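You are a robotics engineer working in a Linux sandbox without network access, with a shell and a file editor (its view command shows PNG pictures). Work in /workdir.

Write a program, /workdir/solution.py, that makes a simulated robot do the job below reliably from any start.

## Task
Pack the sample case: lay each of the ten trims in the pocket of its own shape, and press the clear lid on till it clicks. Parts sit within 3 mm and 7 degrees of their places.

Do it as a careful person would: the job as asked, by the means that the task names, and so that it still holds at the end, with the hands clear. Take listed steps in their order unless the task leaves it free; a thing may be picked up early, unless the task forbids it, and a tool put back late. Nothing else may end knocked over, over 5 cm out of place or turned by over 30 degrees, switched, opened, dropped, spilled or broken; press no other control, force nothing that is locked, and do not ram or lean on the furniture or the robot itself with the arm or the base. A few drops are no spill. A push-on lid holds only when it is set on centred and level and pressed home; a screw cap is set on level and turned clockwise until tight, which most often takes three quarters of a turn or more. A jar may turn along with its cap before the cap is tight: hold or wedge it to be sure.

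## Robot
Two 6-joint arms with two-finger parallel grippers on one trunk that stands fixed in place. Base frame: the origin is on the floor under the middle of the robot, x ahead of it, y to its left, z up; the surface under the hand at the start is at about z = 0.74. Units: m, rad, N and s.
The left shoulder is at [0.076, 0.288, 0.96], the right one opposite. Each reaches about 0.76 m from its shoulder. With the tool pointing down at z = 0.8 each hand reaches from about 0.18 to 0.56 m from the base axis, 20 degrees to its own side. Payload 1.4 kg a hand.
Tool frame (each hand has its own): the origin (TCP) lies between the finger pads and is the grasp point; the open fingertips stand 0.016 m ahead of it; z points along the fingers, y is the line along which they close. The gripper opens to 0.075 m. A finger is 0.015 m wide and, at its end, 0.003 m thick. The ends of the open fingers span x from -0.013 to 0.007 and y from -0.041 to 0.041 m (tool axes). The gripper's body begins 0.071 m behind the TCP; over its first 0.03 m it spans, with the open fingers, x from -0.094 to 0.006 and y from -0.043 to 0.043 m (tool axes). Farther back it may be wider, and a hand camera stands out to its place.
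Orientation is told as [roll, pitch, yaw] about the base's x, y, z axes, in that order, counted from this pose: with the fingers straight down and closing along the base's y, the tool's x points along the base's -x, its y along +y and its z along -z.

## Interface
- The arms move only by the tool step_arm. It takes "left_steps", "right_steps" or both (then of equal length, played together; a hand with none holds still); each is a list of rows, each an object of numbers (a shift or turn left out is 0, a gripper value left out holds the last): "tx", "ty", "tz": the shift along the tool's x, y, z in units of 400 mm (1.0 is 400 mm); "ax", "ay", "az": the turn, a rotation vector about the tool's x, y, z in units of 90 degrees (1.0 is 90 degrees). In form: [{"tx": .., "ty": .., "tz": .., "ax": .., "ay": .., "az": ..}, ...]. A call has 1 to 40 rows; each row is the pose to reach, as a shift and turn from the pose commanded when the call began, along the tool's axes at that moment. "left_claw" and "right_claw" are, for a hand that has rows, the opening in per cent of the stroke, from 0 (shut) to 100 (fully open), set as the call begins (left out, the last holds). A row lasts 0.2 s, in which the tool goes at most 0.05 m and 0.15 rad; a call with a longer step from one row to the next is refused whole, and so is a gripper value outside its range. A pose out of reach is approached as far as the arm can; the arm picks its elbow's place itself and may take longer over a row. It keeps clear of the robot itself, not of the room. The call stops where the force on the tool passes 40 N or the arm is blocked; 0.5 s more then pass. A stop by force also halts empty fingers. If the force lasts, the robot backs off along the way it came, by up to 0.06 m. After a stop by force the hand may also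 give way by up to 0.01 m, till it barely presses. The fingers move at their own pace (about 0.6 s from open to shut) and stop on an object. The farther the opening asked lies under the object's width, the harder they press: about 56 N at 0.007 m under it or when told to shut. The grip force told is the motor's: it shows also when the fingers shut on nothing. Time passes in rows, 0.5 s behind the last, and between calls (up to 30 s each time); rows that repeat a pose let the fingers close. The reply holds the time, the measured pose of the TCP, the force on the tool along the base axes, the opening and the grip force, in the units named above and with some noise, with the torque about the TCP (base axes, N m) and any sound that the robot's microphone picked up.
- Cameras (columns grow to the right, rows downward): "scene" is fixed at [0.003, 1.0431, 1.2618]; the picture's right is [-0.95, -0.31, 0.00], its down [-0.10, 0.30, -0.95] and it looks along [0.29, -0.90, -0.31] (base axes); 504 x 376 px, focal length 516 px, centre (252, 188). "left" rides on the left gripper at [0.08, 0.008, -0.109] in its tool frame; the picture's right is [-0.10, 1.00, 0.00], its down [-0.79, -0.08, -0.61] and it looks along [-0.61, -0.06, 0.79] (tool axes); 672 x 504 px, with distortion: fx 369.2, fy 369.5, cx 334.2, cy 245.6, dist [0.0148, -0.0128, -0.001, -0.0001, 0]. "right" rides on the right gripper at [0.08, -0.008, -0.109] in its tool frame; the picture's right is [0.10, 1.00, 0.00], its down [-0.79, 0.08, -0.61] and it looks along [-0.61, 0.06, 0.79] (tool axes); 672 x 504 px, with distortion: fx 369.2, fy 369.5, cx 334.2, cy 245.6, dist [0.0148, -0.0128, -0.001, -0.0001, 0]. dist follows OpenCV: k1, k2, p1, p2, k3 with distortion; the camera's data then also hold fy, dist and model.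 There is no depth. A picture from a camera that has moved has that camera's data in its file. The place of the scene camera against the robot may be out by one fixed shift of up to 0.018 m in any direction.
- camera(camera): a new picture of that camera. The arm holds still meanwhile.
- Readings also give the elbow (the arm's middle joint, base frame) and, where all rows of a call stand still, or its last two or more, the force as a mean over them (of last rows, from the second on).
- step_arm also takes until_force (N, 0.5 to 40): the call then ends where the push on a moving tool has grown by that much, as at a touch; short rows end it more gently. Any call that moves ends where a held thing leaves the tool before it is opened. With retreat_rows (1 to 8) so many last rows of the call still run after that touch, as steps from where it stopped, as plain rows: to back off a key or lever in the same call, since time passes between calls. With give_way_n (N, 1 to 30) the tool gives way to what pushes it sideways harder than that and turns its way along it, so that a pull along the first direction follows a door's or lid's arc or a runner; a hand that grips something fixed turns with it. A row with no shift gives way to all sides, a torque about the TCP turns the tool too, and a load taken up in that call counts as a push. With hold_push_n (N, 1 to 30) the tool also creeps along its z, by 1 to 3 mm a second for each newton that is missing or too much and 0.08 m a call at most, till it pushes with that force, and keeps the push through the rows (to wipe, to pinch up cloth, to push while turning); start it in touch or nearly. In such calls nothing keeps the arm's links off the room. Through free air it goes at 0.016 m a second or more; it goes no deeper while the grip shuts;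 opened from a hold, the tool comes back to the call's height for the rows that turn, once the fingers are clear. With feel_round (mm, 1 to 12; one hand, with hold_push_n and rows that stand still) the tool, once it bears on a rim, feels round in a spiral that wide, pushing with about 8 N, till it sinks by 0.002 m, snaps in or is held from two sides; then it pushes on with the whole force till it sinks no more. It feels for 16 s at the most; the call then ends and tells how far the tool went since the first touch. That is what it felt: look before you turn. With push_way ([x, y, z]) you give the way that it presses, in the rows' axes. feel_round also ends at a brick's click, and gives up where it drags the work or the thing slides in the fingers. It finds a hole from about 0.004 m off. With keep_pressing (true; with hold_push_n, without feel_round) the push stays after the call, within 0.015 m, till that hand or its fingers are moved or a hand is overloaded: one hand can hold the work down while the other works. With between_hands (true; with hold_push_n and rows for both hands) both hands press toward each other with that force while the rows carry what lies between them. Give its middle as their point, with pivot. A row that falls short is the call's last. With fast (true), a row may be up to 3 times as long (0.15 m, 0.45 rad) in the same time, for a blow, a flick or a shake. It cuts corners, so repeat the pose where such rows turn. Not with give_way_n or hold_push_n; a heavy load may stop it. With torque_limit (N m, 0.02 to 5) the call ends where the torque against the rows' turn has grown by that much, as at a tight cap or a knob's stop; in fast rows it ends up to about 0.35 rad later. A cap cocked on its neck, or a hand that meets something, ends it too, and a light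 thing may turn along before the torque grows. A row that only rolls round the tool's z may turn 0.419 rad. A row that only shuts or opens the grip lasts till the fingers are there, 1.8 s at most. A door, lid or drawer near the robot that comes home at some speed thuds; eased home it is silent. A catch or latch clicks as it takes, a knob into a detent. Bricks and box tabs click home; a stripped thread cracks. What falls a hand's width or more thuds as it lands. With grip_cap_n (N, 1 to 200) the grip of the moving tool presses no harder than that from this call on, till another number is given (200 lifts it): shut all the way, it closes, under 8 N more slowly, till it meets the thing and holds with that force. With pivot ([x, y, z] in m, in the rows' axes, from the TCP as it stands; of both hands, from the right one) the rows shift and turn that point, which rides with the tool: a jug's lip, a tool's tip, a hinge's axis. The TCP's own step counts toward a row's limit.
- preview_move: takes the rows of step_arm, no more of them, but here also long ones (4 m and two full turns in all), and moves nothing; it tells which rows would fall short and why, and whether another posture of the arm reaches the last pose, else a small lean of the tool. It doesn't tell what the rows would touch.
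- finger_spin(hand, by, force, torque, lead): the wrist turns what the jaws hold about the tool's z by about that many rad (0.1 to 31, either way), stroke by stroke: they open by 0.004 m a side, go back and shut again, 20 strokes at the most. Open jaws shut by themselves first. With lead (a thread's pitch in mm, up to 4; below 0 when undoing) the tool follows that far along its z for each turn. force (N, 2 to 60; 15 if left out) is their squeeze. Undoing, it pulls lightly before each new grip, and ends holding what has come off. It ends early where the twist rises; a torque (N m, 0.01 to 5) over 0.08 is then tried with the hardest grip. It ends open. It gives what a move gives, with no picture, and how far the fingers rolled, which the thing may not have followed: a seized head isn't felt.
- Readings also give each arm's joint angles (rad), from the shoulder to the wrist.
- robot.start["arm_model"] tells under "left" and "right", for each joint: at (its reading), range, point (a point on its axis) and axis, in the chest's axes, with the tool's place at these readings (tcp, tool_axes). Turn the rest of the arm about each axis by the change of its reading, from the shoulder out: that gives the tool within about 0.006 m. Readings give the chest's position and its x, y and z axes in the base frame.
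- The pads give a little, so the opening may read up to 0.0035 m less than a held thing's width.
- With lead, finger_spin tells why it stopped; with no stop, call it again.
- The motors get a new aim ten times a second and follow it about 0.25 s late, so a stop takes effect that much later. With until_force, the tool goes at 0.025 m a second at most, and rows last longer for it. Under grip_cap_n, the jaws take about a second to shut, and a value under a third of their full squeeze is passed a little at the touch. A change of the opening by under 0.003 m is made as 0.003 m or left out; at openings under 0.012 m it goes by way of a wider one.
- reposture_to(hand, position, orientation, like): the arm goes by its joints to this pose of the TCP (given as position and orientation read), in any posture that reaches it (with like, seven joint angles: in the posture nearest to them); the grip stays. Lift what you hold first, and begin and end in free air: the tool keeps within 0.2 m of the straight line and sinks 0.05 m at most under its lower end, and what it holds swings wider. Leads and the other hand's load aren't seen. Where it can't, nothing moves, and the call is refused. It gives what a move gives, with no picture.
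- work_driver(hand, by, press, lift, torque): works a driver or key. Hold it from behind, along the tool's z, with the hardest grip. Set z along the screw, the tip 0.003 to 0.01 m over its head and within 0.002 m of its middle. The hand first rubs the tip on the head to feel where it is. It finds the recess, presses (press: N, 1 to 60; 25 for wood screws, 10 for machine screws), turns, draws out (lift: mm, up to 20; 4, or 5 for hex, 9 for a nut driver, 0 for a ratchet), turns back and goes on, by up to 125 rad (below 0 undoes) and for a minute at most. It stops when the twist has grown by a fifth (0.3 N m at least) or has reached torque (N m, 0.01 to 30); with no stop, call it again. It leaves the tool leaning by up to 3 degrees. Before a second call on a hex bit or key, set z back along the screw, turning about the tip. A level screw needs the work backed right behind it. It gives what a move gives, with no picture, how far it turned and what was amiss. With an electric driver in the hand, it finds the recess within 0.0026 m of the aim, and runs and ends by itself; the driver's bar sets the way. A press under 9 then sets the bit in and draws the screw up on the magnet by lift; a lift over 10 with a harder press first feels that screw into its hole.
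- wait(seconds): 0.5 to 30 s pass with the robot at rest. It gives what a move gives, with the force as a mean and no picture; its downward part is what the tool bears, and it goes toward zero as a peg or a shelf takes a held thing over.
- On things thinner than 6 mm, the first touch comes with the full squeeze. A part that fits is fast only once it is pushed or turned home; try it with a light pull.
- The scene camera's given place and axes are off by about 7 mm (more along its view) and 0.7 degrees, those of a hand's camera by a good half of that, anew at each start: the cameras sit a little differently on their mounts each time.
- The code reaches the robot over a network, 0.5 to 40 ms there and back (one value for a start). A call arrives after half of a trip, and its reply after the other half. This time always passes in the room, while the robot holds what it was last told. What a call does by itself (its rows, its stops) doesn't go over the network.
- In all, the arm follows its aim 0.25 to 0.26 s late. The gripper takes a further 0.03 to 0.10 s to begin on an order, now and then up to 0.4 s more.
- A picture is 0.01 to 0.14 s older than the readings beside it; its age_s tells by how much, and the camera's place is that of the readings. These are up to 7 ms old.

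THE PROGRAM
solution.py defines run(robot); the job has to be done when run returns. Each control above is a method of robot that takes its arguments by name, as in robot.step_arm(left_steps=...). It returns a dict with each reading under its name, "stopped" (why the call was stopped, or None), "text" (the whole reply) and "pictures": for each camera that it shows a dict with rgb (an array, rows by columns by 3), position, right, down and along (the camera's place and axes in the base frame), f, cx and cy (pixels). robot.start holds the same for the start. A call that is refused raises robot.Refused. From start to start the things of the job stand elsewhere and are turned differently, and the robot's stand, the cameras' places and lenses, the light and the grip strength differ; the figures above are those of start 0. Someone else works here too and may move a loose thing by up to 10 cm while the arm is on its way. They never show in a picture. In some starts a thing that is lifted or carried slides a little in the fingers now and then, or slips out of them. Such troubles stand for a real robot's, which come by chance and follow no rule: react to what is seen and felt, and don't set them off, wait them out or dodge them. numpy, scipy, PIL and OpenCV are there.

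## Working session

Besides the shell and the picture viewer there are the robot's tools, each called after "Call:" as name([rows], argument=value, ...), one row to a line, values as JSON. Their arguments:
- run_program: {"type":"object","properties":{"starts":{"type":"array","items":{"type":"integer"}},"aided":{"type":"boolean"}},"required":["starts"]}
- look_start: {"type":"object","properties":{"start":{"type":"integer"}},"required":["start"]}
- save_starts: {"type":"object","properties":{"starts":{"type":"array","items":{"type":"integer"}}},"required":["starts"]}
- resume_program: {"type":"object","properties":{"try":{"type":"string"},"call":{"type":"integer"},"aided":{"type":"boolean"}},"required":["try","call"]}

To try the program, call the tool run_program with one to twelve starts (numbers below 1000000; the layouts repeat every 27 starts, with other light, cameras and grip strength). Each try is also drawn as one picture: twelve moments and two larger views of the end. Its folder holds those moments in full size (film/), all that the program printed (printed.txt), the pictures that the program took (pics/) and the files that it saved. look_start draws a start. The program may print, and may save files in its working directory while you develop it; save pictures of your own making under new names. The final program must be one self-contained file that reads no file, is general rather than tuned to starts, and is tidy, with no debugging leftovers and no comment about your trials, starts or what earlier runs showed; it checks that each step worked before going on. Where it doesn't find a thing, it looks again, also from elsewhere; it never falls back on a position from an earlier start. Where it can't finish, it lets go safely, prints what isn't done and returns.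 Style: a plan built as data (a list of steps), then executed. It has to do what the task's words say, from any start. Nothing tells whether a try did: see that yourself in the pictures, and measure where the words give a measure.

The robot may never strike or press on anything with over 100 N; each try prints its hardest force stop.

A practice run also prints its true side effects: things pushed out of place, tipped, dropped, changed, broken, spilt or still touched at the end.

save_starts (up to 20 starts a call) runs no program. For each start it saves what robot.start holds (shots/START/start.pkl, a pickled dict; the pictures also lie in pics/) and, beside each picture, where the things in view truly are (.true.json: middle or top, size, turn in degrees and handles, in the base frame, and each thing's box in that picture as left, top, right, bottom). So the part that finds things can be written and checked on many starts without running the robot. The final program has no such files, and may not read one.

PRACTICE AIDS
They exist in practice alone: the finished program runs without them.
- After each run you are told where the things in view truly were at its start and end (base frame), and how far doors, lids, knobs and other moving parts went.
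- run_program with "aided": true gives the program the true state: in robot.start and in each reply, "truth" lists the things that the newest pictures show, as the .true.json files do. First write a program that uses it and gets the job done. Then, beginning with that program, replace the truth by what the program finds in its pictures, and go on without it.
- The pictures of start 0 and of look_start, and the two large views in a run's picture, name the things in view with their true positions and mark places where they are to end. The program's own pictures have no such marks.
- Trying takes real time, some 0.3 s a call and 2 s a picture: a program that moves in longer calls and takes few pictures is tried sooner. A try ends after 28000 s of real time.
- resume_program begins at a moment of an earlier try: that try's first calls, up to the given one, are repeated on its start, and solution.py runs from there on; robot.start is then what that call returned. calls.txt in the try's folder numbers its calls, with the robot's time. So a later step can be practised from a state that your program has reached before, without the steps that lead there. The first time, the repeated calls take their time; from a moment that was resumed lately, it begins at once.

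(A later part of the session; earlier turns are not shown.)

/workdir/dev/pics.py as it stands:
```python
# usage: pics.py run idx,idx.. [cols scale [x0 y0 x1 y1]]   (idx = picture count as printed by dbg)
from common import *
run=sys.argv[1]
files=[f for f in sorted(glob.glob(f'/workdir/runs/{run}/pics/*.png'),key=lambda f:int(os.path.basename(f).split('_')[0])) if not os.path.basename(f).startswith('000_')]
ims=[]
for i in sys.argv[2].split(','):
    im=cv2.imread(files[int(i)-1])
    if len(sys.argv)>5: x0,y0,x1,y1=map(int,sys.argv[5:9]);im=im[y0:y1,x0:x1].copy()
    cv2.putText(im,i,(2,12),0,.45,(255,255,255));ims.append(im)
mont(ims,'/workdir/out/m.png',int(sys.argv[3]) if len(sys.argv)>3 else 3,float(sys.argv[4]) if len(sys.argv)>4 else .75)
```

Call:
run_program(starts=[0,7,8,11], aided=true)

```text
start 0: the program ran to its end; ended at 1219 s after 810 calls; force stops 0; side effects: none; picture: runs/018_start0/film.png
truly, at the start (base frame, m): sample case middle [0.33, -0.01, 0.75], turned -90.0 degrees; strap buckle middle [0.515, 0.177, 0.746], turned 119.0 degrees; round ring middle [0.385, -0.207, 0.745], turned 162.0 degrees; wedge cord lock middle [0.29, -0.184, 0.746], turned 99.0 degrees; strap slider middle [0.602, 0.2, 0.745], turned -86.0 degrees; triangle ring middle [0.314, -0.24, 0.745], turned -133.0 degrees; oval cord lock middle [0.587, 0.124, 0.746], turned 111.0 degrees; strap hook middle [0.495, -0.252, 0.745], turned 153.0 degrees; half-round ring middle [0.634, -0.012, 0.745], turned -41.0 degrees; ladder lock middle [0.616, -0.229, 0.745], turned -61.0 degrees; bell cord end middle [0.219, 0.065, 0.747], turned -86.0 degrees; sample case lid middle [0.484, -0.016, 0.764], turned -90.0 degrees; drum hood middle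 [0.285, -0.337, 0.75], turned -90.0 degrees; baffle ring middle [0.38, -0.36, 0.749], turned -90.0 degrees; separator drum middle [0.471, -0.358, 0.776], turned -140.0 degrees; blue toggle button middle [0.324, 0.301, 0.759], turned -90.0 degrees
truly, at the end (base frame, m): sample case middle [0.33, -0.01, 0.75], turned -90.0 degrees; strap buckle middle [0.36, 0.09, 0.762], turned -90.0 degrees; round ring middle [0.36, 0.041, 0.761], turned -161.0 degrees; wedge cord lock middle [0.36, -0.011, 0.762], turned -92.0 degrees; strap slider middle [0.36, -0.059, 0.761], turned -90.0 degrees; triangle ring middle [0.363, -0.111, 0.761], turned -89.0 degrees; oval cord lock middle [0.298, 0.091, 0.762], turned 90.0 degrees; strap hook middle [0.297, 0.04, 0.761], turned -90.0 degrees; half-round ring middle [0.299, -0.009, 0.761], turned -88.0 degrees; ladder lock middle [0.299, -0.061, 0.761], turned -90.0 degrees; bell cord end middle [0.3, -0.109, 0.763], turned -90.0 degrees; sample case lid middle [0.33, -0.01, 0.776], turned -90.0 degrees; toggle spring middle [0.28, 0.436, 0.753], turned -90.0 degrees; spring holder middle [0.28, 0.49, 0.744], turned -90.0 degrees; rotor middle [0.258, -0.501, 0.747], turned -70.0 degrees; small thumb nut middle [0.258, -0.565, 0.747], turned -90.0 degrees
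lay the wedge cord lock in its pocket: the hand does not get down to the wedge cord lock
lay the wedge cord lock in its pocket: the hand does not get over the wedge cord lock
lay the ladder lock in its pocket: the hand does not get down to the ladder lock
lay the ladder lock in its pocket: the hand does not get down to the ladder lock
lay the ladder lock in its pocket: the hand does not get down to the ladder lock
lay the ladder lock in its pocket: the hand does not get down to the ladder lock
lay the half-round ring in its pocket: the hand does not get over the half-round ring
lay the ladder lock in its pocket: the hand does not get down to the ladder lock
lay the ladder lock in its pocket: the hand does not get over the ladder lock
lay the ladder lock in its pocket: the hand does not get down to the ladder lock
press the lid on: the lid has moved
press the lid on: the lid has moved
the case is packed and closed

start 7: the program ran to its end; ended at 1223 s after 660 calls; force stops 0; side effects: none; picture: runs/018_start7/film.png
truly, at the start (base frame, m): sample case middle [0.406, -0.023, 0.75], turned -84.0 degrees; strap buckle middle [0.575, 0.179, 0.746], turned 69.0 degrees; round ring middle [0.7, -0.26, 0.745], turned -73.0 degrees; wedge cord lock middle [0.54, -0.247, 0.746], turned 63.0 degrees; strap slider middle [0.659, -0.192, 0.745], turned 86.0 degrees; triangle ring middle [0.359, -0.202, 0.745], turned -79.0 degrees; oval cord lock middle [0.591, 0.267, 0.746], turned 93.0 degrees; strap hook middle [0.551, -0.095, 0.745], turned 80.0 degrees; half-round ring middle [0.557, 0.043, 0.745], turned 2.0 degrees; ladder lock middle [0.437, -0.216, 0.745], turned -11.0 degrees; bell cord end middle [0.407, 0.217, 0.747], turned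 -33.0 degrees; sample case lid middle [0.749, 0.087, 0.764], turned -96.0 degrees; drum hood middle [0.385, -0.337, 0.75], turned -90.0 degrees; toggle spring middle [0.38, 0.436, 0.753], turned -90.0 degrees; toggle spring middle [0.38, 0.472, 0.753], turned -90.0 degrees; toggle spring middle [0.38, 0.508, 0.753], turned -90.0 degrees
truly, at the end (base frame, m): sample case middle [0.406, -0.023, 0.75], turned -84.0 degrees; strap buckle middle [0.425, 0.079, 0.762], turned -84.0 degrees; round ring middle [0.431, 0.029, 0.761], turned -64.0 degrees; wedge cord lock middle [0.436, -0.02, 0.762], turned -85.0 degrees; strap slider middle [0.443, -0.07, 0.761], turned 96.0 degrees; triangle ring middle [0.448, -0.119, 0.761], turned -84.0 degrees; oval cord lock middle [0.364, 0.073, 0.762], turned 96.0 degrees; strap hook middle [0.369, 0.024, 0.761], turned -84.0 degrees; half-round ring middle [0.375, -0.025, 0.761], turned -82.0 degrees; ladder lock middle [0.382, -0.076, 0.761], turned -84.0 degrees; bell cord end middle [0.385, -0.125, 0.763], turned -86.0 degrees; sample case lid middle [0.761, 0.081, 0.764], turned -96.0 degrees; rotor middle [0.358, -0.501, 0.747], turned -70.0 degrees; small thumb nut middle [0.358, -0.565, 0.747], turned -90.0 degrees; floor disc middle [0.352, -0.423, 0.745], turned -90.0 degrees; drum hood middle [0.385, -0.337, 0.75], turned -90.0 degrees
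lay the strap buckle in its pocket: the strap buckle is not where it was
lay the strap hook in its pocket: the strap hook was not gripped
lay the round ring in its pocket: the round ring is not where it was
lay the round ring in its pocket: the round ring is not where it was
lay the round ring in its pocket: the round ring is not where it was
lay the round ring in its pocket: the round ring is not where it was
lay the round ring in its pocket: the round ring is not where it was
lay the round ring in its pocket: the round ring is not where it was
lay the round ring in its pocket: the round ring is not where it was
lay the round ring in its pocket: the round ring is not where it was
lay the round ring in its pocket: the round ring is not where it was
lay the round ring in its pocket: the round ring is not where it was
lay the round ring in its pocket: the round ring is not where it was
press the lid on: the hand does not get over the lid
press the lid on: the hand does not get over the lid
press the lid on: the hand does not get over the lid
press the lid on: the lid cannot be reached
press the lid on: the lid cannot be reached
not done: lid

start 8: the program ran to its end; ended at 807 s after 568 calls; force stops 0; side effects: none; picture: runs/018_start8/film.png
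truly, at the start (base frame, m): sample case middle [0.28, 0.04, 0.75], turned -90.0 degrees; strap buckle middle [0.427, 0.289, 0.746], turned -42.0 degrees; round ring middle [0.408, -0.206, 0.745], turned -10.0 degrees; wedge cord lock middle [0.567, -0.227, 0.746], turned 161.0 degrees; strap slider middle [0.264, 0.221, 0.745], turned -99.0 degrees; triangle ring middle [0.277, -0.155, 0.745], turned 44.0 degrees; oval cord lock middle [0.338, 0.273, 0.746], turned -32.0 degrees; strap hook middle [0.203, -0.157, 0.745], turned 43.0 degrees; half-round ring middle [0.201, 0.232, 0.745], turned 128.0 degrees; ladder lock middle [0.485, -0.111, 0.745], turned 111.0 degrees; bell cord end middle [0.542, 0.046, 0.747], turned 19.0 degrees; sample case lid middle [0.441, 0.079, 0.764], turned -91.0 degrees; blue toggle button middle [0.274, 0.351, 0.759], turned -90.0 degrees; red toggle button middle [0.226, 0.351, 0.759], turned -90.0 degrees; drum hood middle [0.235, -0.287, 0.75], turned -90.0 degrees; baffle ring middle [0.33, -0.31, 0.749], turned -90.0 degrees
truly, at the end (base frame, m): sample case middle [0.28, 0.04, 0.75], turned -90.0 degrees; strap buckle middle [0.31, 0.14, 0.762], turned -90.0 degrees; round ring middle [0.311, 0.089, 0.761], turned 126.0 degrees; wedge cord lock middle [0.311, 0.039, 0.762], turned -92.0 degrees; strap slider middle [0.31, -0.01, 0.761], turned -90.0 degrees; triangle ring middle [0.314, -0.061, 0.761], turned -90.0 degrees; oval cord lock middle [0.249, 0.141, 0.762], turned -90.0 degrees; strap hook middle [0.247, 0.089, 0.761], turned -90.0 degrees; half-round ring middle [0.248, 0.039, 0.761], turned -90.0 degrees; ladder lock middle [0.249, -0.011, 0.761], turned -92.0 degrees; bell cord end middle [0.25, -0.06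, 0.763], turned -90.0 degrees; sample case lid middle [0.28, 0.04, 0.776], turned 90.0 degrees; yellow toggle button middle [0.274, 0.399, 0.759], turned -90.0 degrees; separator base middle [0.345, -0.505, 0.779], turned -90.0 degrees; green toggle button middle [0.226, 0.399, 0.759], turned -90.0 degrees; small thumb nut middle [0.208, -0.515, 0.747], turned -90.0 degrees
lay the half-round ring in its pocket: the half-round ring is not where it was
press the lid on: the lid does not go into its seat
the case is packed and closed

start 11: the program ran to its end; ended at 1822 s after 1199 calls; force stops 0; side effects: none; picture: runs/018_start11/film.png
truly, at the start (base frame, m): sample case middle [0.419, -0.008, 0.75], turned -89.0 degrees; strap buckle middle [0.554, 0.209, 0.746], turned 141.0 degrees; round ring middle [0.547, -0.255, 0.745], turned -117.0 degrees; wedge cord lock middle [0.42, -0.185, 0.746], turned -156.0 degrees; strap slider middle [0.709, 0.067, 0.745], turned 95.0 degrees; triangle ring middle [0.358, -0.2, 0.745], turned -74.0 degrees; oval cord lock middle [0.512, 0.327, 0.746], turned 109.0 degrees; strap hook middle [0.61, -0.21, 0.745], turned 152.0 degrees; half-round ring middle [0.346, 0.21, 0.745], turned -86.0 degrees; ladder lock middle [0.732, -0.222, 0.745], turned -24.0 degrees; bell cord end middle [0.754, 0.084, 0.747], turned 64.0 degrees; sample case lid middle [0.588, -0.014, 0.764], turned -87.0 degrees; drum hood middle [0.385, -0.337, 0.75], turned -90.0 degrees; baffle ring middle [0.48, -0.36, 0.749], turned -90.0 degrees; red toggle button middle [0.376, 0.301, 0.759], turned -90.0 degrees; blue toggle button middle [0.424, 0.301, 0.759], turned -90.0 degrees
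truly, at the end (base frame, m): sample case middle [0.419, -0.008, 0.75], turned -89.0 degrees; strap buckle middle [0.448, 0.093, 0.762], turned -89.0 degrees; round ring middle [0.45, 0.043, 0.761], turned 76.0 degrees; wedge cord lock middle [0.449, -0.009, 0.762], turned 93.0 degrees; strap slider middle [0.45, -0.059, 0.761], turned -90.0 degrees; triangle ring middle [0.452, -0.108, 0.761], turned -89.0 degrees; oval cord lock middle [0.385, 0.091, 0.762], turned 91.0 degrees; strap hook middle [0.385, 0.041, 0.761], turned -89.0 degrees; half-round ring middle [0.388, -0.01, 0.761], turned -89.0 degrees; ladder lock middle [0.699, -0.207, 0.745], turned 172.0 degrees; bell cord end middle [0.389, -0.11, 0.763], turned -90.0 degrees; sample case lid middle [0.583, -0.037, 0.764], turned -89.0 degrees; rotor middle [0.358, -0.501, 0.747], turned -70.0 degrees; small thumb nut middle [0.358, -0.565, 0.747], turned -90.0 degrees; spring holder middle [0.38, 0.49, 0.744], turned -90.0 degrees; floor disc middle [0.352, -0.423, 0.745], turned -90.0 degrees
lay the triangle ring in its pocket: stopped in row 4 (right hand): the held thing left the tool; the commanded pose is now the measured one
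lay the ladder lock in its pocket: the ladder lock is not where it was
lay the ladder lock in its pocket: the ladder lock is not where it was
lay the ladder lock in its pocket: the ladder lock is not where it was
lay the ladder lock in its pocket: the ladder lock is not where it was
lay the strap slider in its pocket: the hand does not get down to the strap slider
lay the strap slider in its pocket: the strap slider has moved
lay the strap slider in its pocket: the strap slider does not go into its seat
lay the strap slider in its pocket: stopped in row 7 (left hand): the held thing left the tool; the commanded pose is now the measured one
lay the bell cord end in its pocket: the hand does not get over the bell cord end
lay the wedge cord lock in its pocket: the wedge cord lock does not go into its seat
lay the ladder lock in its pocket: the ladder lock is not where it was
lay the ladder lock in its pocket: the ladder lock is not where it was
lay the ladder lock in its pocket: the ladder lock is not where it was
lay the ladder lock in its pocket: the ladder lock is not where it was
lay the ladder lock in its pocket: the ladder lock is not where it was
lay the ladder lock in its pocket: the ladder lock is not where it was
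lay the ladder lock in its pocket: the ladder lock is not where it was
lay the ladder lock in its pocket: the ladder lock is not where it was
lay the ladder lock in its pocket: the ladder lock is not where it was
lay the ladder lock in its pocket: the ladder lock is not where it was
lay the ladder lock in its pocket: the ladder lock is not where it was
lay the ladder lock in its pocket: the ladder lock is not where it was
lay the ladder lock in its pocket: the ladder lock is not where it was
lay the ladder lock in its pocket: the ladder lock is not where it was
lay the ladder lock in its pocket: the ladder lock is not where it was
lay the ladder lock in its pocket: the ladder lock is not where it was
not done: ladder lock, lid
```

```bash
cd /workdir && grep -n "ladder" runs/018_start11/dbg.txt | head -60
```

```text
12:113s c90 p26 found ladder lock 0.8574 [0.7293 -0.2228 0.74] -24 0.0027
193:536s c360 p83 MOVE ladder lock right 46 drag 1.7535
194:551s c365 p84   refit ladder lock 0.93 0.93 1 [1.2 -2 -0.2 1.3 0.7 2.1]
197:560s c370 p85   refit ladder lock 0.93 0.93 0.81 [2.5 3.7 -0.4 -1.9 -1.9 7.2]
199:574s c377 p86 found ladder lock 0.9005 [0.6965 -0.2095 0.74] -8 0.0009
201:574s c377 p86 MOVE ladder lock right 46 90 firm relay 4.3867
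202:581s c380 p87   refit ladder lock 1 0.81 0.11 [-0.4 -0.2 0 -0.1 0 7]
203:581s c380 p87 SETBACK the ladder lock is not where it was
204:581s c380 p87 FAILED lay the ladder lock in its pocket the ladder lock is not where it was
205:584s c383 p88 found ladder lock 0.869 [0.6983 -0.2099 0.7401] -8 0.0003
206:584s c383 p88 MOVE ladder lock right 46 90 firm relay 4.4124
207:588s c386 p89   refit ladder lock 0 0 0 [0 0 0 0 0 0]
208:588s c386 p89 SETBACK the ladder lock is not where it was
209:588s c386 p89 FAILED lay the ladder lock in its pocket the ladder lock is not where it was
210:591s c389 p90 found ladder lock 0.8584 [0.6981 -0.2093 0.7401] -8 0.0001
211:591s c389 p90 MOVE ladder lock right 46 90 firm relay 4.4128
212:596s c392 p91   refit ladder lock 0 0 0 [-0.4 -1 0 -0.3 0 31.9]
213:596s c392 p91 SETBACK the ladder lock is not where it was
214:596s c392 p91 FAILED lay the ladder lock in its pocket the ladder lock is not where it was
215:599s c395 p92 found ladder lock 0.8686 [0.6986 -0.2095 0.74] -8 0
216:599s c395 p92 MOVE ladder lock right 46 90 firm relay 4.42
217:603s c398 p93   refit ladder lock 0 0 0 [0 0 0 0 0 0]
218:603s c398 p93 SETBACK the ladder lock is not where it was
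219:603s c398 p93 FAILED lay the ladder lock in its pocket the ladder lock is not where it was
505:1496s c988 p218 found ladder lock 0.8465 [0.6989 -0.2127 0.74] -8 0.0002
506:1496s c988 p218 MOVE ladder lock right 46 90 firm relay 4.5793
507:1500s c991 p219   refit ladder lock 0 0 0 [0 0 0 0 0 0]
508:1500s c991 p219 SETBACK the ladder lock is not where it was
509:1500s c991 p219 FAILED lay the ladder lock in its pocket the ladder lock is not where it was
510:1503s c994 p220 found ladder lock 0.8665 [0.6974 -0.2102 0.74] -8 0.0011
511:1503s c994 p220 MOVE ladder lock right 46 90 firm relay 4.56
512:1507s c997 p221   refit ladder lock 0.98 0.98 0.2 [-0.8 -2.7 -0.1 -0.1 -0.2 1.4]
513:1507s c997 p221 SETBACK the ladder lock is not where it was
514:1507s c997 p221 FAILED lay the ladder lock in its pocket the ladder lock is not where it was
515:1510s c1000 p222 found ladder lock 0.8662 [0.6978 -0.2097 0.7399] -8 0.0008
516:1510s c1000 p222 MOVE ladder lock right 46 90 firm relay 4.5705
517:1514s c1003 p223   refit ladder lock 0 0 0 [0 0 0 0 0 0]
518:1514s c1003 p223 SETBACK the ladder lock is not where it was
519:1514s c1003 p223 FAILED lay the ladder lock in its pocket the ladder lock is not where it was
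520:1517s c1006 p224 found ladder lock 0.8707 [0.6979 -0.2099 0.74] -8 0.0005
521:1517s c1006 p224 MOVE ladder lock right 46 90 firm relay 4.567
522:1521s c1009 p225   refit ladder lock 0 0 0 [0 0 0 0 0 0]
523:1521s c1009 p225 SETBACK the ladder lock is not where it was
524:1521s c1009 p225 FAILED lay the ladder lock in its pocket the ladder lock is not where it was
542:1584s c1044 p234 found ladder lock 0.8461 [0.6975 -0.2124 0.7399] -8 0.0009
543:1584s c1044 p234 MOVE ladder lock right 46 90 firm relay 4.5568
544:1588s c1047 p235   refit ladder lock 0 0 0 [0 0 0 0 0 0]
545:1588s c1047 p235 SETBACK the ladder lock is not where it was
546:1588s c1047 p235 FAILED lay the ladder lock in its pocket the ladder lock is not where it was
547:1591s c1050 p236 found ladder lock 0.8678 [0.6981 -0.2101 0.7401] -8 0.0005
548:1591s c1050 p236 MOVE ladder lock right 46 90 firm relay 4.5702
549:1595s c1053 p237   refit ladder lock 0 0 0 [-0.3 0.2 0 -0.3 0 57.6]
550:1595s c1053 p237 SETBACK the ladder lock is not where it was
551:1595s c1053 p237 FAILED lay the ladder lock in its pocket the ladder lock is not where it was
552:1598s c1056 p238 found ladder lock 0.8703 [0.698 -0.2099 0.74] -8 0.0004
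553:1598s c1056 p238 MOVE ladder lock right 46 90 firm relay 4.5698
554:1602s c1059 p239   refit ladder lock 0 0 0 [0 0 0 0 0 0]
555:1602s c1059 p239 SETBACK the ladder lock is not where it was
556:1602s c1059 p239 FAILED lay the ladder lock in its pocket the ladder lock is not where it was
557:1605s c1062 p240 found ladder lock 0.8888 [0.6981 -0.21 0.74] -8 0.0014
```

```bash
cd /workdir && awk '/MOVE wedge/{f=1} f{print; n++} n>50{exit}' runs/018_start0/dbg.txt | cut -c1-200
```

```text
113s c90 p26 MOVE wedge cord lock right -12 90 firm relay 3.0062
156s c97 p27   refit wedge cord lock 0.96 0.96 1 [0.2 0.9 -0.2 0 0.4 1.7]
161s c99 p27   landed [-2.9 -1.9 -2.4] dq [-1 5 7 -3 4 -3] lag [9 19 13 -16 10 -13]
161s c100 p28   refit wedge cord lock 0.97 0.97 1 [-0.4 -0.5 -0.1 -0.4 1.4 -0.4]
164s c102 p28   landed [-0.9 -0.4 -0.9] dq [2 4 1 0 -3 -5] lag [7 15 13 -16 14 -9]
165s c104 p28   gripped 0.0346 0.036 56.6
170s c109 p29   held 0.91 0.91 0.79 [1.5 0 0.1 2.7 11.4 -15.5]
174s c111 p29   landed [-0.6 -0.1 0.4] dq [1 -3 4 -2 -2 -5] lag [8 24 13 -16 15 -9]
177s c113 p29   landed [-0.7 0.4 1.5] dq [0 -4 -2 8 4 -2] lag [8 27 15 -24 10 -8]
180s c118 p30   refit wedge cord lock 0.99 0.99 1 [0.8 2.4 -0.1 0.4 3.2 -8.2]
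180s c118 p30 MOVE wedge cord lock right 0 90 firm direct 0.0002
188s c123 p31   refit wedge cord lock 0.99 0.99 1 [-1 -1.6 0 -0.6 1.8 -4.5]
192s c125 p31   landed [-0.9 0 0] dq [1 -5 8 -6 -2 -4] lag [8 27 8 -12 15 -9]
192s c126 p32   refit wedge cord lock 0.99 0.99 1 [-0.2 -0.6 0 -1.2 3 -3.4]
196s c128 p32   landed [1.2 1.3 3.4] dq [2 -5 -9 13 1 -2] lag [6 30 18 -26 14 -7]
200s c130 p32   landed [0.8 1.1 2.8] dq [2 -7 -2 5 0 3] lag [5 35 16 -24 15 -11]
204s c132 p32   landed [0.3 -0.1 4.2] dq [-1 -10 -3 13 0 -2] lag [7 42 18 -34 15 -7]
208s c134 p32   landed [2.1 1.3 3.6] dq [2 -7 -6 7 0 -4] lag [4 44 22 -35 15 -4]
208s c134 p32 SETBACK the hand does not get down to the wedge cord lock
208s c134 p32 FAILED lay the wedge cord lock in its pocket the hand does not get down to the wedge cord lock
210s c136 p32 MOVE wedge cord lock right -12 90 firm direct 0.2164
212s c139 p33   refit wedge cord lock 1 1 1 [0.6 0.6 0 0.1 -1 2.6]
216s c141 p33   landed [0.2 1.7 6.6] dq [1 -16 -2 14 6 4] lag [5 49 18 -38 8 -12]
220s c143 p33   landed [2 1.5 6.5] dq [1 -16 -2 7 6 2] lag [5 62 20 -43 3 -13]
225s c145 p33   landed [6.1 7.7 8.6] dq [4 -13 -8 -7 32 11] lag [1 67 26 -33 -25 -23]
225s c145 p33 SETBACK the hand does not get over the wedge cord lock
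225s c145 p33 FAILED lay the wedge cord lock in its pocket the hand does not get over the wedge cord lock
226s c147 p33 MOVE wedge cord lock right 20 90 firm direct 0.5674
229s c150 p34   refit wedge cord lock 0.99 0.99 1 [-1.2 0.4 -0.1 -1.1 1.7 3.8]
233s c152 p34   landed [-3.2 -2.2 -9.9] dq [-2 20 13 -22 -6 -5] lag [7 27 5 -11 14 -8]
237s c154 p34   landed [1 0.3 -2.4] dq [0 11 -8 0 -1 3] lag [6 19 16 -17 14 -12]
237s c155 p35   refit wedge cord lock 0.91 0.91 1 [-0.6 -0.6 -0.1 -1.1 2.5 -11.2]
241s c157 p35   landed [0.7 0.3 -1.4] dq [0 5 -3 -2 0 -2] lag [6 20 14 -14 13 -8]
245s c159 p35   landed [-1 0.5 -0.1] dq [1 -5 10 -9 -1 1] lag [5 28 3 -7 14 -10]
247s c161 p35   gripped 0.0346 0.036 55.8
256s c168 p36   held 0.8 0.8 0.77 [0.8 -0.2 0.5 -1.1 -33.2 -4.7]
256s c168 p36   case 0.96 982 [0 -0.2 -0.2 0.1 2.2 -0.2]
260s c170 p36   landed [0.8 -1.4 -2.8] dq [-5 8 -1 -2 3 4] lag [11 23 13 -17 -17 -14]
260s c171 p37   held 0.71 0.71 0.78 [1.1 0 0.6 -1.7 1.6 -1.6]
260s c171 p37   case 0.94 964 [0 0 -0.4 0.2 2.4 1.8]
264s c173 p37   landed [0.4 0.1 1.1] dq [1 -2 -1 1 -4 -6] lag [9 26 14 -18 -12 -8]
264s c174 p38   held 0.66 0.66 0.77 [-0.5 -0.4 -0.3 -0.6 -28.3 -3.6]
264s c174 p38   held again False 0.68 0.77 [-0.7 -0.5 -0.5 -6.8 -34.2 0.8]
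264s c174 p38   case 0.94 932 [0.1 -0.1 -0.3 -0.1 2.2 0]
264s c174 p38   over seat [-1.2 -0.3 -0.5 4.6 -32.9 -7.7] tips 6.5 slack 0.4
267s c179 p39   case 0.96 961 [0.8 0.9 -0.6 -0.5 1.4 -2.6]
267s c179 p39   seated wedge cord lock 1 0.95 1 [-0.6 -0.9 -0.9 2.3 4.1 -40.3] True
267s c179 p39 MOVE triangle ring right 0 90 firm direct 0.0978
271s c182 p40   refit triangle ring 0.96 0.96 1 [1 0.1 -0.2 -0.4 2 -2.2]
275s c184 p40   landed [-0.7 0 -2.8] dq [0 11 -1 -5 1 -4] lag [7 17 13 -13 11 -7]
275s c185 p41   refit triangle ring 0.97 0.78 1 [-1.3 0.3 -0.2 -0.5 2.8 -1.3]
```

```bash
cd /workdir && python dev/pics.py 018_start0 30,31,32,33,34,35 3 0.7 && echo ok
```

```text
ok
```

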